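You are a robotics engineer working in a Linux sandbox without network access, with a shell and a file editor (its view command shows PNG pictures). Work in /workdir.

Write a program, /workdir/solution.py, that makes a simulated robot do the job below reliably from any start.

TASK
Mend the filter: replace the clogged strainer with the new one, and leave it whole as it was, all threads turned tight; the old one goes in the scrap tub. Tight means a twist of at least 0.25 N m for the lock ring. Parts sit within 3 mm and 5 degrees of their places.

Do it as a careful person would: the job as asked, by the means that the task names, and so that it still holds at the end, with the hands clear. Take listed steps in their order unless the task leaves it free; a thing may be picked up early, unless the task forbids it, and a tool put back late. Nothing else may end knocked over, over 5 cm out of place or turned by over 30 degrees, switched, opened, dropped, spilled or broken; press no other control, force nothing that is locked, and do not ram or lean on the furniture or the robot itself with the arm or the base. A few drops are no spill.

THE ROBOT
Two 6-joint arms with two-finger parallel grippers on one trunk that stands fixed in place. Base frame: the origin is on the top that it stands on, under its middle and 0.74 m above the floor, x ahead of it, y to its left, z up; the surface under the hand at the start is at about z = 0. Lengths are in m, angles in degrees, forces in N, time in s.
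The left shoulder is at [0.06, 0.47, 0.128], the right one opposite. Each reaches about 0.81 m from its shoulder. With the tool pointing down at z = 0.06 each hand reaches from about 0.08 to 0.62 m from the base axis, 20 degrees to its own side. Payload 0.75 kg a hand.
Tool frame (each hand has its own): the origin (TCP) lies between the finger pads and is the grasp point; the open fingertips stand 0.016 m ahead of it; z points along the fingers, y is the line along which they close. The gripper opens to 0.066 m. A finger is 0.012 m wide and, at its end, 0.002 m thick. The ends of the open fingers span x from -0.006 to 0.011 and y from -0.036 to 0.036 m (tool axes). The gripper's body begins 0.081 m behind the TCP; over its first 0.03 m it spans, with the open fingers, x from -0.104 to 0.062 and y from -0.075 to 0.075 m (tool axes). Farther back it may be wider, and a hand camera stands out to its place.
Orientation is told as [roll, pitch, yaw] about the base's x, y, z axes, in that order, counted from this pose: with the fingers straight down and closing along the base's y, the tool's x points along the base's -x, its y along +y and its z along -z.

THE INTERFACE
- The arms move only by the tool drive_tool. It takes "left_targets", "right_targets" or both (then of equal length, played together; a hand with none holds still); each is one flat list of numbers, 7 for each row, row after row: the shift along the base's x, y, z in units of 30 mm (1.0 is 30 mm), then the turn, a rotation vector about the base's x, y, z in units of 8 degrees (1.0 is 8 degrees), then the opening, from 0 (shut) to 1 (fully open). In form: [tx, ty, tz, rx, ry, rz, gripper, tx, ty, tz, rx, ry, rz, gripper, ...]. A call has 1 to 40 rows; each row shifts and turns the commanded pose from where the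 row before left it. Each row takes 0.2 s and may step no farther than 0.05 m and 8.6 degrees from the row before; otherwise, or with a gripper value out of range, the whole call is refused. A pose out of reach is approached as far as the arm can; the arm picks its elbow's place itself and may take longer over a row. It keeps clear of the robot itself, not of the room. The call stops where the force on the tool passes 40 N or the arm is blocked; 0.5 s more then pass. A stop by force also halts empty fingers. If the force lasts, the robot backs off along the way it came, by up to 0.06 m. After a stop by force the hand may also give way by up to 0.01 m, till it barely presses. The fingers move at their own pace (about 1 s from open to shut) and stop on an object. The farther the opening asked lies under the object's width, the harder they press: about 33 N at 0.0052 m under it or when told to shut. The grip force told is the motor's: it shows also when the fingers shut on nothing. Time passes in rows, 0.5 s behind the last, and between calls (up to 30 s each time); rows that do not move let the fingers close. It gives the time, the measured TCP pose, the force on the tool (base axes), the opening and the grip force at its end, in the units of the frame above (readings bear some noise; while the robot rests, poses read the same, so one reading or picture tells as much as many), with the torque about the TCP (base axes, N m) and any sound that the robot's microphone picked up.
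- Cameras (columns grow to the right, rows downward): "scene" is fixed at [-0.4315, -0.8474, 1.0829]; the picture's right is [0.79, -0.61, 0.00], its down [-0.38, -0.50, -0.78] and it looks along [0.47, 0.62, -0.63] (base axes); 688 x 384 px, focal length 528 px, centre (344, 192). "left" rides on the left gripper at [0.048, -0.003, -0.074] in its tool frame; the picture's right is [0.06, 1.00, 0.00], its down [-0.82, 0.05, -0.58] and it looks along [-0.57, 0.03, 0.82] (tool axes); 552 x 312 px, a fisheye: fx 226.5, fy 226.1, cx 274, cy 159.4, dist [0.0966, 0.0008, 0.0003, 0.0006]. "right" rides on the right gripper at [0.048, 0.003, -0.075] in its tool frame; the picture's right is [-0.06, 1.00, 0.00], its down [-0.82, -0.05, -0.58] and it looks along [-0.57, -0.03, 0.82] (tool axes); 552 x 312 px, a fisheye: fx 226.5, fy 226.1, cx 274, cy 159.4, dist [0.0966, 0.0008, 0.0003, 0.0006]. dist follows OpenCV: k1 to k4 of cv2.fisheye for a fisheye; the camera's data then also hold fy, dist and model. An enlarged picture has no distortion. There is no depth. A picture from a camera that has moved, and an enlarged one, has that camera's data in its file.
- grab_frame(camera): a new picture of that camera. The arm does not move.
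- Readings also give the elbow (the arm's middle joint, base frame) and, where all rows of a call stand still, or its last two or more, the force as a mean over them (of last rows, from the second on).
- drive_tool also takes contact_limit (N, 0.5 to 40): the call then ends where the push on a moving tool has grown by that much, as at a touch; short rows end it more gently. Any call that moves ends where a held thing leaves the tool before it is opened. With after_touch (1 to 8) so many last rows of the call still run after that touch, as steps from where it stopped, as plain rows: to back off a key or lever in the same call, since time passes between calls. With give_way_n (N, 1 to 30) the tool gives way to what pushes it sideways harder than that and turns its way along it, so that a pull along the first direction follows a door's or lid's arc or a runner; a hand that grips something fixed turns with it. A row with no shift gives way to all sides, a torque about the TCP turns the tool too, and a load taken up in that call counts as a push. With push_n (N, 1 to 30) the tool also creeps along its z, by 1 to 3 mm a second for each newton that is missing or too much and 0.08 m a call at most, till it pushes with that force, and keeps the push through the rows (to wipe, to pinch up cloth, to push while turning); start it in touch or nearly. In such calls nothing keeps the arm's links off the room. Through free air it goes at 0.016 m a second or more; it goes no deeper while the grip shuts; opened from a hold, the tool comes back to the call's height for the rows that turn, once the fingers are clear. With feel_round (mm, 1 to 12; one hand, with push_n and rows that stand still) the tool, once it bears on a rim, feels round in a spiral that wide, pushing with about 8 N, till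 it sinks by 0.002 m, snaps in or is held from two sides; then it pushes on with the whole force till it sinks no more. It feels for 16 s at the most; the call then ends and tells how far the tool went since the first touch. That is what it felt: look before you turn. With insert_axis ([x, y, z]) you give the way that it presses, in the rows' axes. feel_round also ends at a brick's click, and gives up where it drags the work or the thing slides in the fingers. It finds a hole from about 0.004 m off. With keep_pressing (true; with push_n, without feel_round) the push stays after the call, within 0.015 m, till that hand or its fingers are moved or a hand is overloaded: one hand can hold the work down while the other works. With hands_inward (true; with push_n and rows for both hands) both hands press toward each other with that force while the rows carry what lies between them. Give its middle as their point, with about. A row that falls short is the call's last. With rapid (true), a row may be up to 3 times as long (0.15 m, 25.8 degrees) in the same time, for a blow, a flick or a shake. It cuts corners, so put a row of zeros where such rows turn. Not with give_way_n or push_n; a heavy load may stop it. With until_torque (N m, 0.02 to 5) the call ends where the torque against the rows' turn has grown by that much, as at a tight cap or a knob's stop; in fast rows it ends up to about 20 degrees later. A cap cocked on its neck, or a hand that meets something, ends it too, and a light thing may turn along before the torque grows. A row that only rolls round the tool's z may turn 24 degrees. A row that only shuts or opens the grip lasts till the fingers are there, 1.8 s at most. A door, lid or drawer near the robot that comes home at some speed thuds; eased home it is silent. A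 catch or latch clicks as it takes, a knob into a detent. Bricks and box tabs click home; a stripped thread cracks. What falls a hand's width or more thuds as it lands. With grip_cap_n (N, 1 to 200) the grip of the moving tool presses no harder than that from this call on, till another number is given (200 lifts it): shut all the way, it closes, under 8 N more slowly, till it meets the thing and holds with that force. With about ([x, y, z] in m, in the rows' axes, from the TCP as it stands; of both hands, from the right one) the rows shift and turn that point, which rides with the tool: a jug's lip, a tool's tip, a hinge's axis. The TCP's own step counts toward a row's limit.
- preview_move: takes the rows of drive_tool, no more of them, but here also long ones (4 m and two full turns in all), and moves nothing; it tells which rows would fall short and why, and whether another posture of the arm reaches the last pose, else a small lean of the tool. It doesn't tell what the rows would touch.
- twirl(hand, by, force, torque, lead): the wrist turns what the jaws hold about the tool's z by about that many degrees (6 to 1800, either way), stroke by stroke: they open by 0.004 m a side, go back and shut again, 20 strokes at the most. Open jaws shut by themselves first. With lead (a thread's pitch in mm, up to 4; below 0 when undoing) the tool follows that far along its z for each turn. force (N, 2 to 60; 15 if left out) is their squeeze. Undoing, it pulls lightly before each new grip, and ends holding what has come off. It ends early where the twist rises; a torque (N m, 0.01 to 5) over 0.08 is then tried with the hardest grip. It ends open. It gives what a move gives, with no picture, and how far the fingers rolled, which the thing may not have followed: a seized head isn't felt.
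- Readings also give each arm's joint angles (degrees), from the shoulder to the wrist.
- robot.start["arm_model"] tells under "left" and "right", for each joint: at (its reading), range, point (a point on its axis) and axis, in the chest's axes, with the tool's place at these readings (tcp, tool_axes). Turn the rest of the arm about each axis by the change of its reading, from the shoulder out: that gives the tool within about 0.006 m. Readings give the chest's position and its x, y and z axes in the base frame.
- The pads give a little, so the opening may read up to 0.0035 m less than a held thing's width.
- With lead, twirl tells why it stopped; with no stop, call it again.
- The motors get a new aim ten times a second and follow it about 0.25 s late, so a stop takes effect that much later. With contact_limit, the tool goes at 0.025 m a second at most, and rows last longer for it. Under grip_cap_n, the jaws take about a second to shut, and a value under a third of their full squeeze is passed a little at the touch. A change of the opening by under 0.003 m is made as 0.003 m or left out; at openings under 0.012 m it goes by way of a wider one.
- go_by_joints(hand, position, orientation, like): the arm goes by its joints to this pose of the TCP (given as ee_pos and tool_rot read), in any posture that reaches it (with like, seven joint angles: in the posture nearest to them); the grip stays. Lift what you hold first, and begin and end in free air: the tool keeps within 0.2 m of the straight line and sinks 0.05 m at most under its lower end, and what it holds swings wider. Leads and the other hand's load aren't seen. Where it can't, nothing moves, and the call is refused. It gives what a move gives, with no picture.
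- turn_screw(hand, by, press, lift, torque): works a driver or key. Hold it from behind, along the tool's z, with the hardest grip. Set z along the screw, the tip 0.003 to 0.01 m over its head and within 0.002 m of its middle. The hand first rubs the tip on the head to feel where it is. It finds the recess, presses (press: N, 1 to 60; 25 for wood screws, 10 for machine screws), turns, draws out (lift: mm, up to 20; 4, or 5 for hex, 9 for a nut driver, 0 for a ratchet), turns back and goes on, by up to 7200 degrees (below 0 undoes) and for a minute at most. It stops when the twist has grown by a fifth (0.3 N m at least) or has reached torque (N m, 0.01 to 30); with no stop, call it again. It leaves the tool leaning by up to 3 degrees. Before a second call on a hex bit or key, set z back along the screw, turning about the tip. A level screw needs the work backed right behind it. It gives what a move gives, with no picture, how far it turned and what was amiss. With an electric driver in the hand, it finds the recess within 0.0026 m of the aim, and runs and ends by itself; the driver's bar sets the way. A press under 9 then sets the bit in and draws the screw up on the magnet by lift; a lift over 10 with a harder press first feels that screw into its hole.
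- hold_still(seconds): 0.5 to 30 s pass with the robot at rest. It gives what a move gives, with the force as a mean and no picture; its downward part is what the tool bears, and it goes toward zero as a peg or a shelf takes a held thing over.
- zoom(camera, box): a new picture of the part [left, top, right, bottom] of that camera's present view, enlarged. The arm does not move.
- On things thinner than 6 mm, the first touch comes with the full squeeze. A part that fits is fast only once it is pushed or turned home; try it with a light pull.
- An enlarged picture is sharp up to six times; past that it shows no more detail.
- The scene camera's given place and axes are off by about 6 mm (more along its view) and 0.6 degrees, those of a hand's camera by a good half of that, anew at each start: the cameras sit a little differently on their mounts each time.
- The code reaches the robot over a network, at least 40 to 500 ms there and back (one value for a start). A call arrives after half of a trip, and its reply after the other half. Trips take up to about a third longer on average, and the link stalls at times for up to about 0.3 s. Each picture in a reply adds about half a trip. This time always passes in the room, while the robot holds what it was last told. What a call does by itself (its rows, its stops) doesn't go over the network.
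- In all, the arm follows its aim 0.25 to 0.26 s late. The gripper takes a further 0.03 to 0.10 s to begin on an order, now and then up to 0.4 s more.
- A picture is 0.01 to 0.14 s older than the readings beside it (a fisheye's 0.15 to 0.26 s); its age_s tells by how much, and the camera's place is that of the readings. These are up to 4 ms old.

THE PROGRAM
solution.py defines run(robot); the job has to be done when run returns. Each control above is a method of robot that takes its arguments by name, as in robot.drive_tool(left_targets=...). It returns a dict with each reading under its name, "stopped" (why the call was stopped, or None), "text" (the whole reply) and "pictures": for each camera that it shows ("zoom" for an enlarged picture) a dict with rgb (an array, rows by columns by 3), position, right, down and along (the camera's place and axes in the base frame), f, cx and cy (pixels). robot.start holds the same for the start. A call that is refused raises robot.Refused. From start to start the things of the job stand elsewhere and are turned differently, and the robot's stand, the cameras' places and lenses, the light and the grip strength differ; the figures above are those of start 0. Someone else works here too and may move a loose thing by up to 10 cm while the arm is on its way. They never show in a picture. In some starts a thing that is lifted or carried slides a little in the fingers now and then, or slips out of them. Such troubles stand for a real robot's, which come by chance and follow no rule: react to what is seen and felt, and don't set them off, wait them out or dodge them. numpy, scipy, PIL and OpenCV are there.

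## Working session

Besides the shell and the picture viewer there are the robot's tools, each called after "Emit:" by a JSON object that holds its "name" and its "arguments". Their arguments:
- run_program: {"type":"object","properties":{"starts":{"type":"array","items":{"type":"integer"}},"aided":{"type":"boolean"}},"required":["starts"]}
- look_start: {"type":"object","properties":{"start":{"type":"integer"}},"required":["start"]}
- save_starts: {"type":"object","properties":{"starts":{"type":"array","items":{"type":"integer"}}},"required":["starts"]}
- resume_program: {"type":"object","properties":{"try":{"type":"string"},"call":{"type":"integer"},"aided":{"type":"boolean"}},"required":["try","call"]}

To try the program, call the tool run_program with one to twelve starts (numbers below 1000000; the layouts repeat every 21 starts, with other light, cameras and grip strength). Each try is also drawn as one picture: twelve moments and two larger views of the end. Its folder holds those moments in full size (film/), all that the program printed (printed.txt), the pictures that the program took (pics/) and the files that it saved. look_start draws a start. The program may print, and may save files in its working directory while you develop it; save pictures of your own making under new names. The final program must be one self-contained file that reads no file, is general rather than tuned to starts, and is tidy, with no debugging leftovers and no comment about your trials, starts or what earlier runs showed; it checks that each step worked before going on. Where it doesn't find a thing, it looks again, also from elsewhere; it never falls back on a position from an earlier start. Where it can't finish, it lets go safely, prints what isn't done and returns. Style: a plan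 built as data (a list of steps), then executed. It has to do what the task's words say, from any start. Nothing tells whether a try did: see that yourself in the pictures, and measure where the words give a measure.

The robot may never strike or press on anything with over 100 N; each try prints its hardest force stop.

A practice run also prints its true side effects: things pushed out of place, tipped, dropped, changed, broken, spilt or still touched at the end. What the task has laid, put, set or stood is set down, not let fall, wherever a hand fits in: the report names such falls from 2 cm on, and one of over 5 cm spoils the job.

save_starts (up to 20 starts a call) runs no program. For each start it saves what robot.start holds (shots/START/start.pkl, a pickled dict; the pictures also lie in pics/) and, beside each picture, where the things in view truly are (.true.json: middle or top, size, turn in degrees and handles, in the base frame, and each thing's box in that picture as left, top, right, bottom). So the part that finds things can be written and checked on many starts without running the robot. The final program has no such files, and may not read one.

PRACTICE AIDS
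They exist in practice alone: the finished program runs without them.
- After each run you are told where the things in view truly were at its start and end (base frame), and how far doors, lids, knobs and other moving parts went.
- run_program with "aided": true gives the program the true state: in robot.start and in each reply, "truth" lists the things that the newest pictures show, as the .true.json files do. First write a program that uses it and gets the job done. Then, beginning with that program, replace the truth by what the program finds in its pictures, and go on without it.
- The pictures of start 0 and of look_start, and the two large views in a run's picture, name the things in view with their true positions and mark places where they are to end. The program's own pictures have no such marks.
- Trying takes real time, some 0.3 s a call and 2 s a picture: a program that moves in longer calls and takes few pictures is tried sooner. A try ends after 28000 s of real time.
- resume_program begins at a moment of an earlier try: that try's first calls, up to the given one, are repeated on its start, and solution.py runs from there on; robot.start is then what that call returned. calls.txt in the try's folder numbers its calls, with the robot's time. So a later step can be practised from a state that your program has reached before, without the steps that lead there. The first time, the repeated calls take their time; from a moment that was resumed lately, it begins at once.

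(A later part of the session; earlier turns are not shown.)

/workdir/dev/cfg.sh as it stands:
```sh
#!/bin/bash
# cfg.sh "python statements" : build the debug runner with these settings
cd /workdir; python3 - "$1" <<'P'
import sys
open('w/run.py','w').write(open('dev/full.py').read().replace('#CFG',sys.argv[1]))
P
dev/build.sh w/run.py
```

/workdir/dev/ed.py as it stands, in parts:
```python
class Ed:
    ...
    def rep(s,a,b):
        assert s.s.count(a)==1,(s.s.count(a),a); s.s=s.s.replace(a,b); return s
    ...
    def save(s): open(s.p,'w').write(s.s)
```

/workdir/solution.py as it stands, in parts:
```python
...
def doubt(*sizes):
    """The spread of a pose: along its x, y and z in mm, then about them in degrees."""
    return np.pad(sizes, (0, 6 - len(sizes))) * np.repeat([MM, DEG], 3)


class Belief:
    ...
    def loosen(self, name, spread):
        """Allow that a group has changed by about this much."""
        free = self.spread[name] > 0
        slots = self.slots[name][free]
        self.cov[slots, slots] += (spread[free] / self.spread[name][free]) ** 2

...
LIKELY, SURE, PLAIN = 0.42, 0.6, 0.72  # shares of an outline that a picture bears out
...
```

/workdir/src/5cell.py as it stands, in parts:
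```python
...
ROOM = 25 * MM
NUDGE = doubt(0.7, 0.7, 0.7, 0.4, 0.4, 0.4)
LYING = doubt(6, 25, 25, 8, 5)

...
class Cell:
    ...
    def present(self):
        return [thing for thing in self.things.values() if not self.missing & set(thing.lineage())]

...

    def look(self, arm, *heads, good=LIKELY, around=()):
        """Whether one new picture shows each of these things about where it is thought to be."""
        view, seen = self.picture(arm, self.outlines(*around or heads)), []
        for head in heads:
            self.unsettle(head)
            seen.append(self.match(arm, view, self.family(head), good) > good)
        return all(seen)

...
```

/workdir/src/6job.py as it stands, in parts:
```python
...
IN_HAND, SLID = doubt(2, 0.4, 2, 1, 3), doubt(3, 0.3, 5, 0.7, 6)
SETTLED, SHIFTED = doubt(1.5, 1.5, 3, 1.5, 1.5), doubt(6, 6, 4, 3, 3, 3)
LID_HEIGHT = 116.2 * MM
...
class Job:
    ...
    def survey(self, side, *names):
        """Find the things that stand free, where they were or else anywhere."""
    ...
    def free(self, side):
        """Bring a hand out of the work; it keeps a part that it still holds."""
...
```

```bash
cd /workdir; sed -n 321,700p src/6job.py; cat dev/full.py dev/dbg.py
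```

```text
            self.cell.other(arm), thing, gap(start, arm.pose())[2])

    # Setting down

    def watch(self, arm, part, holder, slide):
        """Measure a held part and what it goes into; whether both show.

        Over the canister, which the part often hides, the other hand's camera helps from the side.
        """
        if not self.grips(arm, GRIPS[part.name].width):
            raise Trouble(f"the {part.name} has left the fingers")
        heads, seen = (part, holder.lineage()[-1]), []
        self.belief.loosen(part.name, slide)
        self.cell.unsettle(heads[1])
        for viewer in [arm] + [self.cell.other(arm)] * (holder is self.canister):
            view = self.cell.picture(viewer, self.cell.outlines(part, holder))
            seen.append([self.cell.match(viewer, view, self.cell.family(head), LIKELY, 6) > LIKELY
                         for head in heads])
        return np.any(seen, axis=0).all()

    def set_down(self, arm, part, seat):
        holder, grip = self.things[seat.holder], GRIPS[part.name]
        pose = self.seat_station(arm, inverse(part.pose()) @ arm.pose(), part, seat)[1]
        if pose is None:
            raise Trouble(f"no way to bring the {part.name} to the {holder.name}")
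        seated = inverse(holder.pose()) @ pose
        foot = UP * carry(inverse(part.pose()), self.cell.outlines(part))[:, 2].min()

        def tool_at(rise):
            return moved(holder.pose() @ seated, UP * rise) @ inverse(part.pose()) @ arm.pose()

        def miss(rise):
            return carry(part.pose(), foot) - carry(holder.pose() @ seated, foot) - UP * rise

        def correct(rise, tries):
            arm.settle(tool_at(rise), carry(inverse(arm.pose()) @ part.pose(), foot), tries)

        self.cell.travel(arm, tool_at(seat.depth + HOVER + 5 * MM))
        rise = seat.depth + 6 * MM
        for slide in (SLID, SLID / 3, SLID / 3, SLID / 3, SLID / 3):
            if not self.watch(arm, part, holder, slide):
                raise Trouble(f"the {part.name} is not seen over the {holder.name}")
            state(arm, f"hover {(miss(rise) / MM).round(1)}"); relative(part, holder)
            if length(miss(rise) * (1, 1, 0.5)) < 2 * MM:
                break
            if length(miss(rise)) > 5 * MM:
                arm.go(tool_at(rise), speed=0.01)
            correct(rise, 2)
        self.ways_out[arm] = moved(arm.pose(), UP * 6 * MM)
        for rise in (seat.depth - 7 * MM, 45 * MM, 15 * MM, grip.release):
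            if rise < seat.depth - 6 * MM:
                arm.go(tool_at(rise), speed=0.01)
                self.watch(arm, part, holder, SLID / 4)
                state(arm, f"rise {rise / MM:.0f} {(miss(rise) / MM).round(1)}"); relative(part, holder)
                if length(miss(rise)[:2]) > 2.5 * MM or miss(rise)[2] > 4 * MM:
                    correct(rise, 2)
                if miss(rise)[2] > 5 * MM:
                    raise Trouble(f"the {part.name} does not go down into the {holder.name}")
        correct(grip.release, 2)
        state(arm, f"release {(miss(0) / MM).round(1)}")
        self.seat_in(part, seat, seated)
        self.let_go(arm, grip.width + PLAY)

    def bring(self, arm, part, seat):
        """Bring a part to a seat and see that it sits there."""
        if part.parent is not arm:
            self.take(arm, part, seat)
        self.set_down(arm, part, seat)
        self.expect(arm, part)
        if not self.sits(part, seat):
            raise Trouble(f"the {part.name} does not sit right in the {seat.holder}")

    def move(self, side, name, holder):
        """Move a part; one that has strayed out of the hand's reach, the other hand puts in the canister."""
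        arm, part, seat = self.cell.arms[side], self.things[name], SEATS[name, holder]
        helper, strayed = self.cell.other(arm), part.parent is None and not self.sits(part, seat)
        if part.parent is helper or strayed and not self.choose_grasp(arm, part, seat):
            self.withdraw(side)
            self.bring(helper, part, SEATS[name, "canister"])
            self.withdraw(helper.side)
        if not self.sits(part, seat):
            self.bring(arm, part, seat)

    def stand_up(self, side, name):
        """Stand a lying strainer on the board, where it can be taken from above."""
        arm, part, seat = self.cell.arms[side], self.things[name], SEATS[name, "board"]
        lying = part.parent is None and not upright(part.pose())
        if part.parent is arm or lying and self.choose_grasp(arm, part, seat):
            self.bring(arm, part, seat)

    def withdraw(self, side):
        self.cell.travel(self.cell.arms[side], lookout(*RESTS[side]))

    # The lock ring

    def ring_height(self):
        return (inverse(self.canister.pose()) @ self.ring.pose())[2, 3]

    def over_ring(self, facing):
        return tool_pose(self.canister.point(self.ring_height() + 12 * MM), facing) @ frame(-PAD)

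    def set_hands(self):
        """One hand holds the canister, the other straddles the ring; returns its span of facings."""
        grasp = grasp_pose(83 * MM, 85) @ frame(UP * 2 * MM)
        pose = self.station(self.right, grasp, [self.canister.pose()], 0.0, FULL_OPENING, self.canister)[1]
        if pose is None:
            raise Trouble("no room to hold the canister")
        self.reach(self.right, self.canister, inverse(self.canister.pose()) @ pose @ grasp, FULL_OPENING)
        self.clasp(self.right, 57.6 * MM, 200)
        low = heading(-self.right.pose()[:3, 2]) + 48 * DEG
        high = min(low + 140 * DEG, self.left.bearing(self.canister.point()) + 155 * DEG)
        self.reach(self.left, self.canister, inverse(self.canister.pose()) @ self.over_ring(low), FULL_OPENING)
        return low, high

    def clear_hands(self):
        self.let_go(self.left, FULL_OPENING)
        self.let_go(self.right, FULL_OPENING)

    def grip_ring(self, facing):
        self.left.set_fingers(FULL_OPENING)
        self.left.go(self.over_ring(facing))
        self.belief.loosen("ring", doubt(0, 0, 1))
        self.expect(self.left, self.canister)
        self.left.settle(self.over_ring(facing), PAD, tries=2)
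        self.clasp(self.left, RING_WIDTH, 200)
        state(self.left, f"gripped, ring {self.ring_height() / MM:.1f}", self.over_ring(facing))

    def turn_ring(self, angle, draw, speed, **options):
        """Turn the gripped ring along its thread, the hand's aim `draw` higher.

        Returns the stop, if any, and by how much more than the thread's lead the ring has risen.
        """
        arm, gripped, holding = self.left, self.left.pose(), self.right.pose()
        drawn = moved(gripped, UP * draw)
        goal = moved(drawn, UP * RISE_PER_RADIAN * angle, -drawn[:3, 2] * angle, carry(drawn, PAD))
        stop = arm.drive(arm.route([drawn, goal], speed), free=False, **options)
        way = gap(gripped, arm.pose()) - gap(holding, self.right.pose())
        state(arm, f"turned {way[5] / DEG:.1f} rose {way[2] / MM:.1f} twist {self.twist():.2f} R {self.right.torque[2]}", goal)
        self.ring.nudge(min(RISE_PER_RADIAN * way[5], RING_FREE - self.ring_height()))
        if not self.grips(arm, RING_WIDTH):
            raise Trouble("the lock ring has left the fingers")
        return stop, way[2] - RISE_PER_RADIAN * way[5]

    def twist(self):
        return abs(self.left.torque[2]) - np.median(self.running_torques)

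    def undo_ring(self):
        """Break the ring loose in short turns, then run it up till a light pull lifts it off its thread."""
        if self.lid.parent is not self.canister:
            return
        (low, high), loose = self.set_hands(), False
        for _ in range(STROKES):
            self.grip_ring(low)
            if self.ring_height() > RING_FREE - 2.5 * MM:
                if self.turn_ring(high - low, 8 * MM, 0.025, until_torque=BINDING)[1] > 3.5 * MM:
                    self.ring.nudge(RING_FREE - self.ring_height())
                    self.clear_hands()
                    return
            elif loose:
                self.left.check(self.turn_ring(high - low, 1 * MM, 0.03)[0])
                self.running_torques.append(abs(self.left.torque[2]))
            else:
                self.turn_ring(12 * DEG, 0.0, 0.008)
                loose = self.twist() < SEATED
        raise Trouble("the lock ring does not come undone")

    def seat_ring(self, span):
        """Turn the gripped ring on in steps, small ones once it resists; returns the greatest twist.

        Fingers that slip roll off the ring, so only a few small steps are made in one grip.
        """
        twists = [0.0]
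        while span > 0 and twists[-1] < FIRM and sum(twist > SEATED for twist in twists) < 7:
            step = 2.2 * DEG if max(twists[-3:]) > SEATED else 6 * DEG
            self.turn_ring(-step, 0.0, 0.015)
            twists.append(self.twist())
            span -= step
        return max(twists)

    def tighten_ring(self):
        """Run the ring down its thread and draw it tight; a ring that binds higher up is backed off."""
        (low, high), twists, stops = self.set_hands(), [], [None]
        for _ in range(STROKES):
            self.grip_ring(high)
            owed = (self.ring_height() - RING_NEARLY_TIGHT) / RISE_PER_RADIAN
            if owed < 45 * DEG:
                twists.append(self.seat_ring(high - low))
                if twists[-1] > FIRM or sum(twist > TIGHT for twist in twists) > 2:
                    self.clear_hands()
                    return
            else:
                stops.append(self.turn_ring(-min(owed, high - low), -1 * MM, 0.025, until_torque=BINDING)[0])
                if all(stops[-2:]):
                    self.grip_ring(low)
                    self.turn_ring(high - low, 3 * MM, 0.025, until_torque=BINDING)
        raise Trouble("the lock ring does not get tight")

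    def inspect(self):
        """See that the filter stands whole, with the ring run right down."""
        self.cell.travel(self.left, lookout(*LOOKOUTS["left"][0]))
        self.belief.loosen("ring", doubt(0, 0, 1))
        self.expect(self.left, self.canister)
        say("ring height", self.ring_height() / MM)
        if self.ring_height() > RING_NEARLY_TIGHT + 2 * MM:
            raise Trouble("the lock ring stands too high")

    # When something went wrong

    def free(self, side):
        """Bring a hand out of the work; it keeps a part that it still holds."""
        arm = self.cell.arms[side]
        arm.call("hold_still", seconds=1)
        for part in self.cell.family(arm)[:1]:
            if not self.grips(arm, GRIPS[part.name].width):
                self.cell.missing.add(part)
        if not self.cell.family(arm):
            arm.set_fingers(max(arm.opening + PLAY, 45 * MM))
        self.leave(arm)
        self.withdraw(side)

    def park(self, side):
        """Set down what a hand still holds: at its parking place, or else straight below."""
        arm = self.cell.arms[side]
        for part in self.cell.family(arm)[:1]:
            try:
                self.set_down(arm, part, SEATS[part.name, PARKING[part.name]])
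            except Trouble:
                lowered = moved(arm.pose(), -UP * self.cell.outlines(part)[:, 2].min())
                arm.drive(arm.route([lowered], 0.005), free=False, contact_limit=6)
                part.put(part.pose(), SETTLED)
                self.let_go(arm, FULL_OPENING)
            self.withdraw(side)

    def recover(self):
        """Clear the hands and see anew where everything is."""
        self.free("left")
        self.free("right")
        self.survey("left", "canister", *["tub"] * (len(self.cell.family(self.things["tub"])) == 1))
        self.survey("right", "board")
        for name in GRIPS:
            part = self.things[name]
            if part in self.cell.missing and part.parent:
                self.retrace(part)
                self.withdraw("left")
            elif not part.parent:
                self.survey("left" if name == "old strainer" else "right", name)


Step = namedtuple("Step", "title actions")

PLAN = [
    Step("find the things", [
        (Job.calibrate, "right"), (Job.survey, "right", "board", "new strainer"),
        (Job.calibrate, "left"), (Job.survey, "left", "canister", "tub")]),
    Step("undo the ring and take off the lid with the magnet", [
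        (Job.undo_ring,), (Job.withdraw, "left"), (Job.stand_up, "right", "new strainer"),
        (Job.move, "right", "lid", "narrow socket")]),
    Step("take out the sheath", [(Job.move, "right", "sheath", "wide socket")]),
    Step("lay the clogged strainer in the tub", [
        (Job.move, "left", "old strainer", "tub"), (Job.withdraw, "left")]),
    Step("put the new strainer in", [
        (Job.stand_up, "right", "new strainer"), (Job.move, "right", "new strainer", "canister")]),
    Step("put the sheath back", [(Job.move, "right", "sheath", "canister")]),
    Step("put the lid back with the magnet", [(Job.move, "right", "lid", "canister")]),
    Step("tighten the ring", [(Job.tighten_ring,), (Job.withdraw, "left"), (Job.withdraw, "right"),
                              (Job.inspect,)]),
    Step("clear the hands", [(Job.withdraw, "left"), (Job.withdraw, "right")]),
]
RETREAT = [Step(f"{verb} the {side} hand", [(action, side)])
           for verb, action in (("withdraw", Job.free), ("empty", Job.park)) for side in ("left", "right")]


def attempt(job, step, tries=TRIES):
    """Whether the step worked, at once or after clearing the hands and looking again."""
    for tried in range(tries):
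        try:
            if tried:
                job.recover()
            for action, *arguments in step.actions:
                action(job, *arguments)
            return True
        except (Trouble, job.cell.robot.Refused, np.linalg.LinAlgError) as trouble:
            print(f"Trying to {step.title}: {trouble}")
    return False


def run(robot):
    job = Job(robot)
    for index, step in enumerate(PLAN):
        if not attempt(job, step):
            for way_out in RETREAT:
                attempt(job, way_out, 1)
            print("Not done:", "; ".join(step.title for step in PLAN[index:]))
            return
    print("The filter is mended.")
RESUME=None   # (run, call, start)
STOP=99
TRIES=5
DROP={}   # part -> share of the carrying path at which the fingers open
JUST=False
DBG['rec']=True
#CFG
_follow=Arm.follow
def _f(self,path):
    J=DBG.get('J'); held=J.cell.family(self)[:1] if J else []
    if held and held[0].name in DROP and len(path)>8:
        share=DROP.pop(held[0].name); _follow(self,path[:max(1,int(share*len(path)))])
        say('DROP',held[0].name,(held[0].point()*1e3).round()); self.set_fingers(self.opening+0.012); self.set_fingers(0.0); self.call('hold_still',seconds=3)
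        say('   landed',' | '.join(f"{n} {(np.array(t['centre'])*1e3).round().astype(int)} y{t['yaw']:.0f} t{t['tilt']}" for n,t in DBG['rb'].truth.items() if n not in('leaflet','plug')))
        raise Trouble('dropped on purpose')
    return _follow(self,path)
Arm.follow=_f
_recover=Job.recover
def _r(self):
    ckpt((self,DBG['step'],'recover'),'recover'); _recover(self); tr(DBG['rb'],'lid','ring','sheath','strainer','canister')
Job.recover=_r
def run(robot):
    rb=Log(robot); DBG['rb']=rb
    try:
        if RESUME:
            J,first,*again=restore(rb,*RESUME); C=Cell(rb); furnish(C)
            for t,q in C.searches.items(): J.cell.searches[J.things[t.name]]=q
            for n,t in C.things.items():
                if n in J.things: J.things[n].solids,J.things[n].box,J.things[n].cloud=t.solids,t.box,t.cloud
            if again: PLAN[first]=Step(PLAN[first].title,[(lambda j,once=[1]: once and once.pop() and _recover(j),)]+PLAN[first].actions)
        else: J,first=Job(rb),0
        DBG['J']=J
        for i,step in list(enumerate(PLAN))[first:STOP]:
            say('==',i,step.title,'call',callno()); ckpt((J,i)); DBG['step']=i
            ok=attempt(J,step); tr(rb,'canister','lid','ring','magnet','strainer')
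            if not ok: print('GAVE UP',i); break
        else: print('DONE'); ckpt((J,STOP))
    except Exception: say(traceback.format_exc()); print('CRASH')
    finally: rb.save()


# ---- development aids
import pickle, time, json, traceback
np.set_printoptions(precision=4, suppress=True, linewidth=170)
def say(*a):
    with open('out.txt','a') as f: print(*a,file=f)
class Log:
    def __init__(s,robot):
        s.r=robot; s.start=robot.start; s.Refused=robot.Refused; s.log=[('start',{},s.strip(robot.start))]; s.truth={}; s.npic=0; s.take(robot.start)
    def take(s,r):
        for t in r.get('truth') or []:
            if 'centre' in t: s.truth[t['name']]=t
    def strip(s,r):
        d={k:v for k,v in r.items() if k!='pictures'}
        d['pictures']={c:{k:v for k,v in p.items() if k!='rgb'} for c,p in r.get('pictures',{}).items()}
        return d
    def __getattr__(s,n):
        f=getattr(s.r,n)
        def g(**kw):
            r=f(**kw); s.npic+=n in('zoom','grab_frame'); s.log.append((n,kw,s.strip(r))); s.take(r); s.last=r
            extra=[l for l in r['text'].split('\n') if not l.strip().startswith(('stops so far','stopped in','left_','right_','time_s','chest','head','left joints','right joints'))]
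            extra=[l for l in extra if 'so far' not in l]
            extra=[l for l in extra if 'every row' not in l]
            if n not in('zoom','grab_frame') and (r.get('stopped') or extra): say('   #',callno(),n,r.get('stopped'),extra)
            return r
        return g
    def save(s):
        pickle.dump(s.log,open('log.pkl','wb')); pickle.dump(DBG['servo'],open('servo.pkl','wb'))
def callno(): return (len(DBG['rb'].log)-1+DBG.get('base',0)) if DBG['rb'] else 0
def draw(view,o):
    im=view.rgb[:,:,::-1].copy()
    if len(o.pixels):
        off,cl=o.matches(3)
        for p,a,b in zip(o.pixels,off,cl): cv2.circle(im,tuple(np.round(p*16).astype(int)),16,(0,255,0) if abs(a)<1.5 and b>.2 else (255,0,255),-1,cv2.LINE_AA,4)
    return im
_fit=fit; DBG={'n':0,'save':True,'rb':None,'servo':[],'ims':[]}
def fit(belief,view,arm,things,others,good,tries):
    t=time.time(); rel=lambda: inverse(arm.pose())@things[0].pose(); a=rel()
    if DBG['save'] and DBG.get('rec') and good<1:
        with open(f"rec{DBG['n']+1:03d}.pkl",'wb') as f: Pk(f).dump((DBG['rb'].npic,belief,arm,things,others,good,tries,dict(DBG['rb'].truth)))
    m=_fit(belief,view,arm,things,others,good,tries); d=gap(a,rel()); DBG['n']+=1
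    say(f"  fit{DBG['n']} c{callno()}",arm.side[0].upper(),getattr(things[0],'name','finger'),f'{m:.2f}','' if m>good else 'trial' if good>1 else 'FAIL',(d[:3]*1e3).round(1),(d[3:5]/DEG).round(1),f'{time.time()-t:.1f}s')
    if good<1:
        im=draw(view,Outline(view,arm.camera(),things,others,belief.mean)); cv2.putText(im,f"{DBG['n']} {getattr(things[0],'name','finger')} {m:.2f}",(5,540),0,0.8,(255,255,255),2)
        if DBG['save']: cv2.imwrite(f"fit{DBG['n']:03d}.jpg",im,[1,85])
        else: DBG['ims'].append(im)
    return m
def state(arm,tag,goal=None):
    P=arm.pose(); e='' if goal is None else f"miss {(gap(goal,P)[:3]*1e3).round(1)} {(gap(goal,P)[3:]/DEG).round(1)}"
    say(f"[{callno()}] {tag} {arm.side} p",(P[:3,3]*1e3).round(1),e,'F',arm.force.round(1),'T',arm.torque.round(2),'o',round(arm.opening*1e3,1))
def tr(rb,*names):
    say('   truth',' | '.join(f"{n} {(np.array(t['centre'])*1e3).round().astype(int)} y{t['yaw']:.0f} t{t['tilt']}" for n,t in rb.truth.items() if any(k in n for k in names)))
class Pk(pickle.Pickler):
    def persistent_id(s,o):
        if isinstance(o,Log): return ('robot',)
        if isinstance(o,np.ndarray) and o.ndim==3 and o.size>100000: return ('robot',)
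        if isinstance(o,type) and globals().get(o.__name__) is o: return ('g',o.__name__)
        if isinstance(o,(Lathe,Block)):
            for k,v in globals().items():
                if v is o: return ('g',k)
        return None
def ckpt(C,name=''):
    n=callno()
    with open(f'ck{n}.pkl','wb') as f: Pk(f).dump((C,DBG['rb'].truth))
    say('CKPT',name,'call',n)
def restore(rb,run,n,start='*'):
    import glob
    class U(pickle.Unpickler):
        def persistent_load(s,p): return rb if p[0]=='robot' else globals()[p[1]]
    C,t=U(open(glob.glob(f'/workdir/runs/{run:03d}_start{start}/ck{n}.pkl')[0],'rb')).load(); DBG['base']=n; rb.truth={**t,**rb.truth}
    return C
_call=Arm.call
def _c(self,control,**kw):
    r=_call(self,control,**kw)
    DBG['servo'].append(dict(n=callno(),side=self.side,aim=self.aim.copy(),angles=self.angles.copy(),F=self.force.copy(),T=self.torque.copy(),stopped=r,opening=self.opening))
    return r
Arm.call=_c

TRUE={'lid':('filter lid',19.5),'sheath':('magnet sheath',55),'old strainer':('clogged strainer',60),'new strainer':('strainer',60),'canister':('filter canister',58),'board':('service board',27),'tub':('scrap tub',25)}
def relative(part,holder):
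    T=DBG['rb'].truth; head=holder.lineage()[-1]
    if TRUE[part.name][0] in T and TRUE[head.name][0] in T:
        a,b=(np.array(T[TRUE[t.name][0]]['centre']) for t in(part,head)); e=part.point(TRUE[part.name][1]*MM)-head.point(TRUE[head.name][1]*MM)
        say('      est-true',((e-(a-b))/MM).round(1),'tilt',T[TRUE[part.name][0]]['tilt'],round(float(np.degrees(np.arccos(part.pose()[2,2]))),1))
def print(*a,**k):
    import builtins
    if k: builtins.print(*a,**k)
    else: builtins.print(*a); say('!!',callno(),*a) if DBG['rb'] else None
```

```bash
cd /workdir; cat w/sl.py; python3 w/sl.py 2>&1 | tail -40; cat dev/ed.py dev/lg.sh dev/f.py dev/off.py; ls runs | tail -12
```

```text
import pickle,glob,numpy as np,sys
for r in sorted(glob.glob('/workdir/runs/0[23][0-9]_*')):
    try: log=pickle.load(open(r+'/log.pkl','rb'))
    except: continue
    for i,(n,kw,d) in enumerate(log):
        if d.get('stopped') and 'left the tool' in d['stopped']:
            side='left' if '(left' in d['stopped'] else 'right'
            j=max(k for k in range(i) if 'grip_cap_n' in log[k][1]) if any('grip_cap_n' in log[k][1] for k in range(i)) else 0
            p=max(k for k in range(i) if side+'_ee_pos' in log[k][2])
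            print(r.split('/')[-1],i,'grip at',j,'t',log[j][2]['time_s'],log[p][2]['time_s'],d['time_s'],'z',log[j][2][side+'_ee_pos'][2],log[p][2][side+'_ee_pos'][2],d[side+'_ee_pos'][2],'rows',len(kw[side+'_targets'])//7,d['stopped'][:18],'open',d[side+'_opening'],d[side+'_finger_force'])
020_start0 210 grip at 175 t 341.8 385.7 388.7 z 0.1559 0.1523 0.152 rows 1 stopped in row 1 ( open 0.0231 12.3
021_start0 149 grip at 148 t 275.2 275.2 279.1 z 0.1308 0.1308 0.1393 rows 18 stopped in row 15  open 0.0 25.9
021_start12 110 grip at 109 t 245.8 245.8 250.2 z 0.1311 0.1311 0.1389 rows 28 stopped in row 16  open 0.0 20.3
021_start12 370 grip at 308 t 589.6 697.6 703.0 z 0.027 0.2974 0.2846 rows 31 stopped in row 20  open 0.0 13.4
021_start5 103 grip at 102 t 214.3 214.3 219.0 z 0.1358 0.1358 0.1439 rows 28 stopped in row 19  open 0.0 25.2
026_start12 210 grip at 195 t 353.4 371.6 374.1 z 0.1569 0.177 0.1623 rows 3 stopped in row 3 ( open 0.0078 0.1
026_start12 360 grip at 359 t 577.6 577.6 579.8 z 0.1338 0.1338 0.1855 rows 6 stopped in row 5 ( open 0.0 9.5
028_start2 251 grip at 250 t 487.1 487.1 489.5 z 0.1351 0.1351 0.1873 rows 6 stopped in row 6 ( open 0.0003 0.0
032_start29 223 grip at 221 t 361.8 361.8 364.1 z 0.1305 0.1305 0.1837 rows 11 stopped in row 5 ( open 0.0 11.9
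class Ed:
    def __init__(s,p): s.p='/workdir/src/'+p; s.s=open(s.p).read()
    def rep(s,a,b):
        assert s.s.count(a)==1,(s.s.count(a),a); s.s=s.s.replace(a,b); return s
    def between(s,a,b,new):
        i=s.s.index(a); j=s.s.index(b,i); s.s=s.s[:i]+new+s.s[j:]; return s
    def save(s): open(s.p,'w').write(s.s)
#!/bin/bash
# lg.sh RUN START [width]  : compact log
grep -v "trial\|CKPT\|est-true\|truth\|None \[.hardest\|None \[.stops" /workdir/runs/$(printf %03d $1)_start$2/out.txt | grep -v "^  fit.* \(0\.[5-9][0-9]\|1.00\)  \[\| 0.00 FAIL" | sed 's/ T \[.*\] o/ o/; s/  */ /g; s/; the commanded.*//' | cut -c1-${3:-150}
import sys,glob; sys.path.insert(0,'/workdir/dev')
from mont import mont
# f.py COLS run:start:a,b,c-d ...  -> montage of fit overlays
cols=int(sys.argv[1]); fs=[]
for a in sys.argv[2:]:
    r,s,ix=a.split(':')
    for t in ix.split(','):
        lo,_,hi=t.partition('-')
        fs+=[f for i in range(int(lo),int(hi or lo)+1) for f in glob.glob(f'/workdir/runs/{int(r):03d}_start{s}/fit{i:03d}.jpg')]
w=min(552,1380//cols); mont(fs,'/workdir/w/a.png',cols,w,w)
import sys,glob,os; sys.path.insert(0,'/workdir/dev')
from mont import mont
exec(''.join(open(f).read() for f in sorted(glob.glob('/workdir/src/*.py'))+['/workdir/dev/dbg.py']))
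del print
def say(*a): print(*a)
DBG['save']=False
def loadpic(f):
    p=json.load(open(f[:-4]+'.json')); p['rgb']=cv2.imread(f)[:,:,::-1].copy(); return p
class Fake:
    def __init__(s,run):
        s.log=pickle.load(open(run+'/log.pkl','rb')); s.start=dict(s.log[0][2]); s.start['pictures']={c:loadpic(f'{run}/pics/000_{c}.png') for c in ('left','right','scene')}
        files=sorted(glob.glob(run+'/pics/*.png'))[3:]; s.shots=[]; last=dict(s.log[0][2]); k=0
        for i,(n,kw,d) in enumerate(s.log[1:],1):
            last={**last,**d}
            if n in('zoom','grab_frame'): s.shots.append(dict(file=files[k],h=kw['camera'],r=last,call=i)); k+=1
        s.truth={t['name']:t for t in s.log[0][2].get('truth',[]) if 'centre' in t}
class Replay:
    """plays a run's logged replies from a call on"""
    class Refused(Exception): pass
    def __init__(s,run,call):
        s.F=Fake(run); s.i=call; s.start=s.F.start; s.files={x['call']:x['file'] for x in s.F.shots}
    def __getattr__(s,n):
        def g(**kw):
            s.i+=1; name,kw0,r=s.F.log[s.i]
            if name!=n: raise EOFError(f'diverged at {s.i}: {name} logged, {n} asked')
            r=dict(r)
            if n in('zoom','grab_frame'): r['pictures']={'zoom' if n=='zoom' else kw0['camera']:loadpic(s.files[s.i])}
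            return r
        return g
def replay(run,start,call):
    rb=Log(Replay(f'/workdir/runs/{run:03d}_start{start}',call)); DBG['rb']=rb; return restore(rb,run,call,start)
def loadrec(path):
    class U(pickle.Unpickler):
        def persistent_load(s,p): return None if p[0]=='robot' else globals()[p[1]]
    npic,belief,arm,things,others,good,tries,truth=U(open(path,'rb')).load()
    f=sorted(glob.glob(os.path.dirname(path)+'/pics/*.png'))[3:][npic-1]
    return belief,View(loadpic(f)),arm,things,others,good,tries,truth
032_start27
032_start28
032_start29
033_start25
034_start30
034_start31
034_start34
034_start35
034_start49
034_start57
035_start32
035_start38
```

```bash
cd /workdir/dev; python3 - <<'P'
from ed import Ed
Ed('5cell.py').rep('''    def look(self, arm, *heads, good=LIKELY, around=()):''','''    def mistrust(self):
        """Allow that the arms' errors and the places of the free things were misjudged."""
        for side in self.arms:
            self.belief.loosen(side + " joints", self.belief.spread[side + " joints"] / 2)
        for thing in self.present():
            if not thing.parent:
                self.belief.loosen(thing.name, SHIFTED)

    def look(self, arm, *heads, good=LIKELY, around=()):''').rep('''NUDGE = doubt(0.7, 0.7, 0.7, 0.4, 0.4, 0.4)
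''','''NUDGE, SHIFTED = doubt(0.7, 0.7, 0.7, 0.4, 0.4, 0.4), doubt(6, 6, 4, 3, 3, 3)
''').save()
Ed('6job.py').rep('''SETTLED, SHIFTED = doubt(1.5, 1.5, 3, 1.5, 1.5), doubt(6, 6, 4, 3, 3, 3)''','''SETTLED = doubt(1.5, 1.5, 3, 1.5, 1.5)''').rep('''        self.free("right")
        self.survey("left", "canister", *''','''        self.free("right")
        self.cell.mistrust()
        self.survey("left", "canister", *''').save()
P
cd ..; dev/cfg.sh ''; grep -c . solution.py
```

```text
1597
```

Emit:
{"name": "run_program", "arguments": {"starts": [32,24,26,37,40,54]}}

```text
start 32: the program ran to its end; ended at 1171 s after 597 calls; force stops 0; side effects: none; picture: runs/036_start32/film.png
truly, at the start (base frame, m): filter canister middle [0.185, 0.019, 0.058], turned -100.0 degrees; strainer middle [0.244, -0.223, 0.069], turned -159.0 degrees; filter lid middle [0.185, 0.019, 0.136], turned -100.0 degrees; lock ring middle [0.185, 0.019, 0.112], turned -100.0 degrees; red magnet middle [0.185, 0.019, 0.111], turned -100.0 degrees; scrap tub top [0.169, 0.239, 0.004], turned -98.0 degrees; leaflet middle [0.438, 0.342, 0.133], turned -106.0 degrees; scrap tub middle [0.169, 0.239, 0.025], turned -98.0 degrees; service board middle [0.212, -0.242, 0.027], turned -91.0 degrees
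truly, at the end (base frame, m): filter canister middle [0.175, 0.017, 0.058], turned -97.0 degrees; strainer middle [0.175, 0.016, 0.072], turned -143.0 degrees; filter lid middle [0.175, 0.017, 0.136], turned -97.0 degrees; lock ring middle [0.175, 0.017, 0.112], turned -104.0 degrees; red magnet middle [0.175, 0.017, 0.111], turned -97.0 degrees; clogged strainer middle [0.169, 0.24, 0.023], turned 171.0 degrees; scrap tub top [0.169, 0.239, 0.004], turned -98.0 degrees; scrap tub middle [0.169, 0.239, 0.025], turned -98.0 degrees; service board middle [0.212, -0.242, 0.027], turned -91.0 degrees; leaflet middle [0.438, 0.342, 0.133], turned -106.0 degrees
Trying to tighten the ring: the lock ring has left the fingers
DONE

start 24: the program ran to its end; ended at 915 s after 519 calls; force stops 0; side effects: none; picture: runs/036_start24/film.png
truly, at the start (base frame, m): filter canister middle [0.257, 0.055, 0.058], turned -93.0 degrees; strainer middle [0.124, -0.248, 0.069], turned -157.0 degrees; filter lid middle [0.257, 0.055, 0.136], turned -93.0 degrees; lock ring middle [0.257, 0.055, 0.112], turned -93.0 degrees; red magnet middle [0.257, 0.055, 0.111], turned -93.0 degrees; scrap tub top [0.169, 0.248, 0.004], turned -82.0 degrees; leaflet middle [0.436, 0.415, 0.133], turned -81.0 degrees; scrap tub middle [0.169, 0.248, 0.025], turned -82.0 degrees; service board middle [0.191, -0.229, 0.027], turned -66.0 degrees
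truly, at the end (base frame, m): filter canister middle [0.258, 0.061, 0.058], turned -92.0 degrees; strainer middle [0.258, 0.061, 0.072], turned 174.0 degrees; filter lid middle [0.258, 0.061, 0.136], turned -91.0 degrees; lock ring middle [0.258, 0.061, 0.112], turned -55.0 degrees; red magnet middle [0.258, 0.061, 0.111], turned -91.0 degrees; clogged strainer middle [0.174, 0.253, 0.023], turned -172.0 degrees; scrap tub top [0.169, 0.248, 0.004], turned -82.0 degrees; scrap tub middle [0.169, 0.248, 0.025], turned -82.0 degrees; service board middle [0.191, -0.229, 0.027], turned -66.0 degrees; leaflet middle [0.436, 0.415, 0.133], turned -81.0 degrees
Trying to put the lid back with the magnet: the right arm was stopped: stopped in row 6 (right hand): the held thing left the tool; the commanded pose is now the measured one
DONE

start 26: the program ran to its end; ended at 938 s after 482 calls; force stops 0; side effects: none; picture: runs/036_start26/film.png
truly, at the start (base frame, m): filter canister middle [0.281, 0.09, 0.058], turned -99.0 degrees; strainer middle [0.261, -0.259, 0.069], turned -50.0 degrees; filter lid middle [0.281, 0.09, 0.136], turned -99.0 degrees; lock ring middle [0.281, 0.09, 0.112], turned -99.0 degrees; red magnet middle [0.281, 0.09, 0.111], turned -99.0 degrees; scrap tub top [0.27, 0.314, 0.004], turned -81.0 degrees; scrap tub middle [0.27, 0.314, 0.025], turned -81.0 degrees; leaflet middle [0.516, 0.407, 0.133], turned -75.0 degrees; service board middle [0.292, -0.228, 0.027], turned -81.0 degrees
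truly, at the end (base frame, m): filter canister middle [0.278, 0.085, 0.058], turned -97.0 degrees; strainer middle [0.278, 0.086, 0.072], turned -20.0 degrees; filter lid middle [0.279, 0.085, 0.136], turned -95.0 degrees; lock ring middle [0.278, 0.085, 0.112], turned -68.0 degrees; red magnet middle [0.279, 0.085, 0.111], turned -95.0 degrees; clogged strainer middle [0.27, 0.321, 0.023], turned -171.0 degrees; scrap tub top [0.27, 0.314, 0.004], turned -81.0 degrees; scrap tub middle [0.27, 0.314, 0.025], turned -81.0 degrees; service board middle [0.292, -0.228, 0.027], turned -81.0 degrees; leaflet middle [0.516, 0.407, 0.133], turned -75.0 degrees
DONE

start 37: the program ran to its end; ended at 979 s after 463 calls; force stops 0; side effects: mf magnet is still touched; picture: runs/036_start37/film.png
truly, at the start (base frame, m): filter canister middle [0.223, 0.004, 0.058], turned -92.0 degrees; strainer middle [0.287, -0.189, 0.069], turned -40.0 degrees; filter lid middle [0.223, 0.004, 0.136], turned -92.0 degrees; lock ring middle [0.223, 0.004, 0.112], turned -92.0 degrees; red magnet middle [0.223, 0.004, 0.111], turned -92.0 degrees; scrap tub top [0.224, 0.221, 0.004], turned -83.0 degrees; leaflet middle [0.455, 0.38, 0.133], turned -101.0 degrees; scrap tub middle [0.224, 0.221, 0.025], turned -83.0 degrees; service board middle [0.266, -0.255, 0.027], turned -89.0 degrees
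truly, at the end (base frame, m): filter canister middle [0.385, -0.254, 0.064], turned -168.0 degrees; strainer middle [0.264, -0.184, 0.027], turned 16.0 degrees; magnet sheath middle [0.395, -0.254, 0.1], turned -169.0 degrees; filter lid middle [0.402, -0.254, 0.14], turned -170.0 degrees; lock ring middle [0.398, -0.253, 0.126], turned -125.0 degrees; red magnet middle [0.348, -0.301, 0.134], turned -135.0 degrees; scrap tub top [0.224, 0.221, 0.004], turned -83.0 degrees; service board middle [0.266, -0.256, 0.027], turned -89.0 degrees; scrap tub middle [0.224, 0.221, 0.025], turned -83.0 degrees; leaflet middle [0.455, 0.38, 0.133], turned -101.0 degrees
Trying to undo the ring and take off the lid with the magnet: the lid is not seen over the narrow socket
Trying to undo the ring and take off the lid with the magnet: the canister is nowhere to be seen
Trying to undo the ring and take off the lid with the magnet: the lid is not seen over the narrow socket
Trying to undo the ring and take off the lid with the magnet: the canister is nowhere to be seen
Trying to undo the ring and take off the lid with the magnet: the lid is not seen over the narrow socket
GAVE UP 1

start 40: the program ran to its end; ended at 835 s after 491 calls; force stops 0; side effects: none; picture: runs/036_start40/film.png
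truly, at the start (base frame, m): filter canister middle [0.199, 0.066, 0.058], turned -80.0 degrees; strainer middle [0.122, -0.245, 0.069], turned -60.0 degrees; filter lid middle [0.199, 0.066, 0.136], turned -80.0 degrees; lock ring middle [0.199, 0.066, 0.112], turned -80.0 degrees; red magnet middle [0.199, 0.066, 0.111], turned -80.0 degrees; scrap tub top [0.168, 0.271, 0.004], turned -84.0 degrees; leaflet middle [0.46, 0.421, 0.133], turned -98.0 degrees; scrap tub middle [0.168, 0.271, 0.025], turned -84.0 degrees; plug middle [0.592, -0.66, 0.134], turned -90.0 degrees; service board middle [0.205, -0.23, 0.027], turned -99.0 degrees
truly, at the end (base frame, m): filter canister middle [0.196, 0.063, 0.058], turned -79.0 degrees; strainer middle [0.196, 0.063, 0.072], turned -32.0 degrees; filter lid middle [0.197, 0.063, 0.136], turned -68.0 degrees; lock ring middle [0.196, 0.063, 0.112], turned -13.0 degrees; red magnet middle [0.197, 0.063, 0.111], turned -68.0 degrees; clogged strainer middle [0.177, 0.281, 0.023], turned -174.0 degrees; scrap tub top [0.168, 0.271, 0.004], turned -84.0 degrees; scrap tub middle [0.168, 0.271, 0.025], turned -84.0 degrees; service board middle [0.205, -0.23, 0.027], turned -99.0 degrees; leaflet middle [0.46, 0.421, 0.133], turned -98.0 degrees
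DONE

start 54: the program ran to its end; ended at 1314 s after 695 calls; force stops 0; side effects: none; picture: runs/036_start54/film.png
truly, at the start (base frame, m): filter canister middle [0.186, 0.079, 0.058], turned -86.0 degrees; strainer middle [0.032, -0.245, 0.019], turned -93.0 degrees; filter lid middle [0.186, 0.079, 0.136], turned -86.0 degrees; lock ring middle [0.186, 0.079, 0.112], turned -86.0 degrees; red magnet middle [0.186, 0.079, 0.111], turned -86.0 degrees; scrap tub top [0.163, 0.283, 0.004], turned -85.0 degrees; leaflet middle [0.425, 0.358, 0.133], turned -96.0 degrees; scrap tub middle [0.163, 0.283, 0.025], turned -85.0 degrees; service board middle [0.217, -0.235, 0.027], turned -92.0 degrees; plug middle [0.592, -0.66, 0.134], turned -90.0 degrees
truly, at the end (base frame, m): filter canister middle [0.186, 0.075, 0.058], turned -88.0 degrees; strainer middle [0.187, 0.075, 0.072], turned 157.0 degrees; filter lid middle [0.187, 0.075, 0.136], turned -6.0 degrees; lock ring middle [0.186, 0.075, 0.112], turned -126.0 degrees; red magnet middle [0.187, 0.075, 0.111], turned -8.0 degrees; clogged strainer middle [0.162, 0.291, 0.023], turned -175.0 degrees; scrap tub top [0.163, 0.283, 0.004], turned -85.0 degrees; scrap tub middle [0.163, 0.283, 0.025], turned -85.0 degrees; service board middle [0.217, -0.235, 0.027], turned -92.0 degrees; leaflet middle [0.425, 0.358, 0.133], turned -96.0 degrees
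Trying to undo the ring and take off the lid with the magnet: the new strainer does not sit right in the board
Trying to undo the ring and take off the lid with the magnet: the lid does not come out alone
DONE
```

```bash
cd /workdir; dev/lg.sh 36 37 190 | head -90
```

```text
== 0 find the things call 0
== 1 undo the ring and take off the lid with the magnet call 22
[36] reached right p [222.5 0.8 86.7] miss [ 0.4 -0.7 0.5] [ 0. -0.2 -0.2] F [-0.6 -3.5 1.2] o 66.0
[48] reached left p [232. 1.6 122.8] miss [0.4 0.1 0.8] [-0.2 -0.2 0.2] F [ 0.3 -0.8 1.8] o 66.0
[53] gripped, ring 101.9 left p [231.7 1.6 121.1] miss [ 0.2 -0.1 -0.8] [ 0. -0.1 -0.3] F [ 1.9 -5.2 -0. ] o 58.8
[55] turned 11.2 rose 0.1 twist -0.04 R 0.02 left p [231.9 2. 121.1] miss [-0.4 0.3 -0. ] [-0.1 -0.1 -0.7] F [ 0.6 -2.1 0.6] o 58.8
[59] gripped, ring 102.0 left p [231.7 1.5 122.8] miss [ 0.1 -0.3 0.8] [-0.2 -0.2 0.1] F [-1. 3.1 -0.2] o 58.2
[61] turned 139.8 rose 1.0 twist -0.05 R 0.04 left p [232.4 8. 123.9] miss [ 0.5 1.4 -1.1] [-0.1 0.6 -0.5] F [ 1.3 -1.7 0.6] o 58.2
[68] gripped, ring 103.3 left p [231.8 2.3 122.7] miss [-0.4 0.7 -0.5] [0.3 0.1 0.1] F [0.6 0.1 3. ] o 58.8
[70] turned 139.4 rose 1.2 twist -0.01 R -0.01 left p [231.9 7. 124. ] miss [-0.1 -0.3 -0.9] [-1.1 0.4 -0.4] F [ 5.1 -9. 0.5] o 58.8
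[75] gripped, ring 104.3 left p [232.1 1.8 124.8] miss [-0.1 0.2 0.4] [-0.1 0. 0.2] F [-0.8 3. 1.4] o 58.8
[77] turned 139.6 rose 1.0 twist -0.02 R -0.01 left p [232.4 7.5 125.8] miss [ 0.2 0.6 -1.1] [-0.3 0.3 -0.4] F [ 2.8 -2.9 -3.3] o 58.8
[84] gripped, ring 105.6 left p [232.5 1.6 125. ] miss [ 0.1 -0. -0.6] [-0. 0. -0.1] F [ 1.4 -5.5 0.5] o 58.6
[86] turned 139.8 rose 1.2 twist 0.02 R -0.02 left p [233. 7.7 126.3] miss [ 0.3 1.1 -0.8] [-0.7 0.4 -0.3] F [ 1.8 -4.1 -0.6] o 58.6
[91] gripped, ring 106.7 left p [232.5 1.5 126.3] miss [-0.1 -0.1 -0.4] [-0.3 -0.3 0.1] F [-0.6 2.7 1.3] o 58.0
[93] turned 139.9 rose 1.1 twist -0.04 R 0.1 left p [232.7 8. 127.4] miss [-0. 1.4 -1. ] [-0.3 0.4 0.1] F [ 2.9 -3.8 1.2] o 58.0
[100] gripped, ring 107.9 left p [232.8 0.7 129. ] miss [ 0.1 -0.8 1.1] [-0. -0.2 -0.3] F [-1.3 4.8 0.1] o 58.2
[102] turned 139.5 rose 1.3 twist 0.02 R -0.03 left p [233.3 8.2 130.3] miss [ 0.3 2.4 -0.8] [-0.3 0.5 -0.5] F [ 3.1 -2.1 0.6] o 58.2
[107] gripped, ring 109.2 left p [233. 0.6 129.2] miss [ 0.3 -0.9 0. ] [-0. -0. -0.2] F [-0.9 2.4 1.2] o 58.8
[109] turned 139.5 rose 1.2 twist -0.03 R 0.05 left p [233.2 8. 130.9] miss [ 0. 2.4 -7.5] [ 0.3 0.6 -0.5] F [ 2.5 -4.8 -5.7] o 58.8
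[114] gripped, ring 110.2 left p [232.6 1.1 129.5] miss [ 0. -0.4 -0.8] [-0.5 -0.1 -0.2] F [ 0.4 -0.2 0.5] o 58.8
[116] turned 139.3 rose 6.8 twist -0.05 R -0.02 left p [232.1 7.8 136.7] miss [-0.7 1.6 -1.9] [-0.6 0.6 -0.5] F [ 2.5 -5.5 0.2] o 58.8
[135] reached right p [232.7 5.1 174.3] miss [0.3 0.3 0.7] [ 0. -0. 0.] F [ 0.1 -0.1 1.3] o 60.0
[137] lifted right p [229.4 2.3 181.6] miss [ -2.1 -2.5 -11.7] [-1.6 0.5 0. ] F [-0.5 -3.7 -9.8] o 41.8
raised? ring [0.38 0.81 0.41] 820
raised? sheath [0.15 0.18] 19
 fit43 c142 L canister 0.06 FAIL [0. 0. 0.] [0. 0.] 0.7s
raised? sheath [0.32 0.25] 718
[148] lifted right p [232.1 2.9 184.3] miss [ 0.5 -1.8 -9. ] [-1.1 0.3 -0.2] F [-2. -4.3 -9.6] o 41.6
raised? ring [0.36 0.63 0.57] 1333
 fit45 c150 L canister 0.08 FAIL [0. 0. 0.] [0. 0.] 0.7s
raised? sheath [1.49 1.4 ] 1
 fit46 c153 L canister 0.07 FAIL [0. 0. 0.] [0. 0.] 0.9s
raised? sheath [0.28 0.25] 815
 # 156 drive_tool None ['heard: pop']
 fit47 c157 R lid 0.45 [-7.2 0.7 3. ] [-0.6 -9.2] 2.0s
[157] hover [22.4 15.8 21.6] right p [ 331.3 -318.6 201.1] F [1.2 1.9 1.7] o 41.8
 fit49 c161 R lid 0.22 FAIL [0. 0. 0.] [0. 0.] 3.0s
!! 161 Trying to undo the ring and take off the lid with the magnet: the lid is not seen over the narrow socket
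 fit51 c170 L canister 0.06 FAIL [0. 0. 0.] [0. 0.] 2.0s
 fit52 c172 L canister 0.30 FAIL [0. 0. 0.] [0. 0.] 4.2s
 fit53 c172 L canister 0.14 FAIL [0. 0. 0.] [0. 0.] 2.0s
 fit54 c173 L canister 0.26 FAIL [0. 0. 0.] [0. 0.] 3.0s
 fit55 c173 L canister 0.17 FAIL [0. 0. 0.] [0. 0.] 1.3s
 fit56 c176 L canister 0.27 FAIL [0. 0. 0.] [0. 0.] 4.4s
 fit57 c176 L canister 0.16 FAIL [0. 0. 0.] [0. 0.] 2.1s
 fit58 c179 L canister 0.17 FAIL [0. 0. 0.] [0. 0.] 4.4s
 fit59 c179 L canister 0.17 FAIL [0. 0. 0.] [0. 0.] 1.8s
 fit60 c183 L canister 0.22 FAIL [0. 0. 0.] [0. 0.] 4.3s
 fit61 c183 L canister 0.20 FAIL [0. 0. 0.] [0. 0.] 1.8s
 fit62 c184 L canister 0.18 FAIL [0. 0. 0.] [0. 0.] 4.8s
 fit63 c184 L canister 0.18 FAIL [0. 0. 0.] [0. 0.] 2.2s
 fit64 c187 L canister 0.20 FAIL [0. 0. 0.] [0. 0.] 5.5s
 fit65 c187 L canister 0.20 FAIL [0. 0. 0.] [0. 0.] 2.3s
 fit66 c188 L canister 0.21 FAIL [0. 0. 0.] [0. 0.] 4.7s
 fit67 c188 L canister 0.21 FAIL [0. 0. 0.] [0. 0.] 1.8s
 fit68 c195 L canister 0.09 FAIL [0. 0. 0.] [0. 0.] 5.5s
 fit69 c195 L canister 0.09 FAIL [0. 0. 0.] [0. 0.] 2.1s
 fit70 c196 L canister 0.16 FAIL [0. 0. 0.] [0. 0.] 4.7s
 fit71 c196 L canister 0.16 FAIL [0. 0. 0.] [0. 0.] 2.0s
 fit72 c202 R canister 0.23 FAIL [0. 0. 0.] [0. 0.] 3.2s
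 fit73 c202 R canister 0.17 FAIL [0. 0. 0.] [0. 0.] 1.3s
 fit74 c203 R canister 0.21 FAIL [0. 0. 0.] [0. 0.] 3.4s
 fit75 c203 R canister 0.20 FAIL [0. 0. 0.] [0. 0.] 1.4s
 fit76 c209 R canister 0.26 FAIL [0. 0. 0.] [0. 0.] 4.1s
 fit77 c209 R canister 0.18 FAIL [0. 0. 0.] [0. 0.] 1.3s
 fit78 c210 R canister 0.42 FAIL [0. 0. 0.] [0. 0.] 7.0s
 fit79 c210 R canister 0.25 FAIL [0. 0. 0.] [0. 0.] 2.6s
 fit80 c211 R canister 0.19 FAIL [0. 0. 0.] [0. 0.] 5.5s
 fit81 c211 R canister 0.19 FAIL [0. 0. 0.] [0. 0.] 3.3s
 fit82 c215 R canister 0.40 FAIL [0. 0. 0.] [0. 0.] 4.9s
 fit83 c215 R canister 0.40 FAIL [0. 0. 0.] [0. 0.] 2.4s
 fit84 c216 R canister 0.28 FAIL [0. 0. 0.] [0. 0.] 3.2s
 fit85 c216 R canister 0.28 FAIL [0. 0. 0.] [0. 0.] 1.0s
 fit86 c220 R canister 0.29 FAIL [0. 0. 0.] [0. 0.] 5.9s
 fit87 c220 R canister 0.29 FAIL [0. 0. 0.] [0. 0.] 2.7s
 fit88 c223 R canister 0.19 FAIL [0. 0. 0.] [0. 0.] 5.5s
 fit89 c223 R canister 0.19 FAIL [0. 0. 0.] [0. 0.] 1.9s
!! 225 Trying to undo the ring and take off the lid with the magnet: the canister is nowhere to be seen
 fit90 c233 L canister 0.37 FAIL [0. 0. 0.] [0. 0.] 5.3s
 fit91 c233 L canister 0.37 FAIL [0. 0. 0.] [0. 0.] 1.7s
 fit92 c236 L canister 0.37 FAIL [0. 0. 0.] [0. 0.] 4.4s
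 fit93 c236 L canister 0.33 FAIL [0. 0. 0.] [0. 0.] 3.8s
 fit94 c239 L canister 0.23 FAIL [0. 0. 0.] [0. 0.] 4.1s
 fit95 c239 L canister 0.09 FAIL [0. 0. 0.] [0. 0.] 2.0s
 fit96 c243 L canister 0.24 FAIL [0. 0. 0.] [0. 0.] 4.4s
 fit97 c243 L canister 0.24 FAIL [0. 0. 0.] [0. 0.] 2.7s
 fit98 c244 L canister 0.22 FAIL [0. 0. 0.] [0. 0.] 4.9s
 fit99 c244 L canister 0.22 FAIL [0. 0. 0.] [0. 0.] 2.4s
 fit100 c247 L canister 0.21 FAIL [0. 0. 0.] [0. 0.] 5.1s
```

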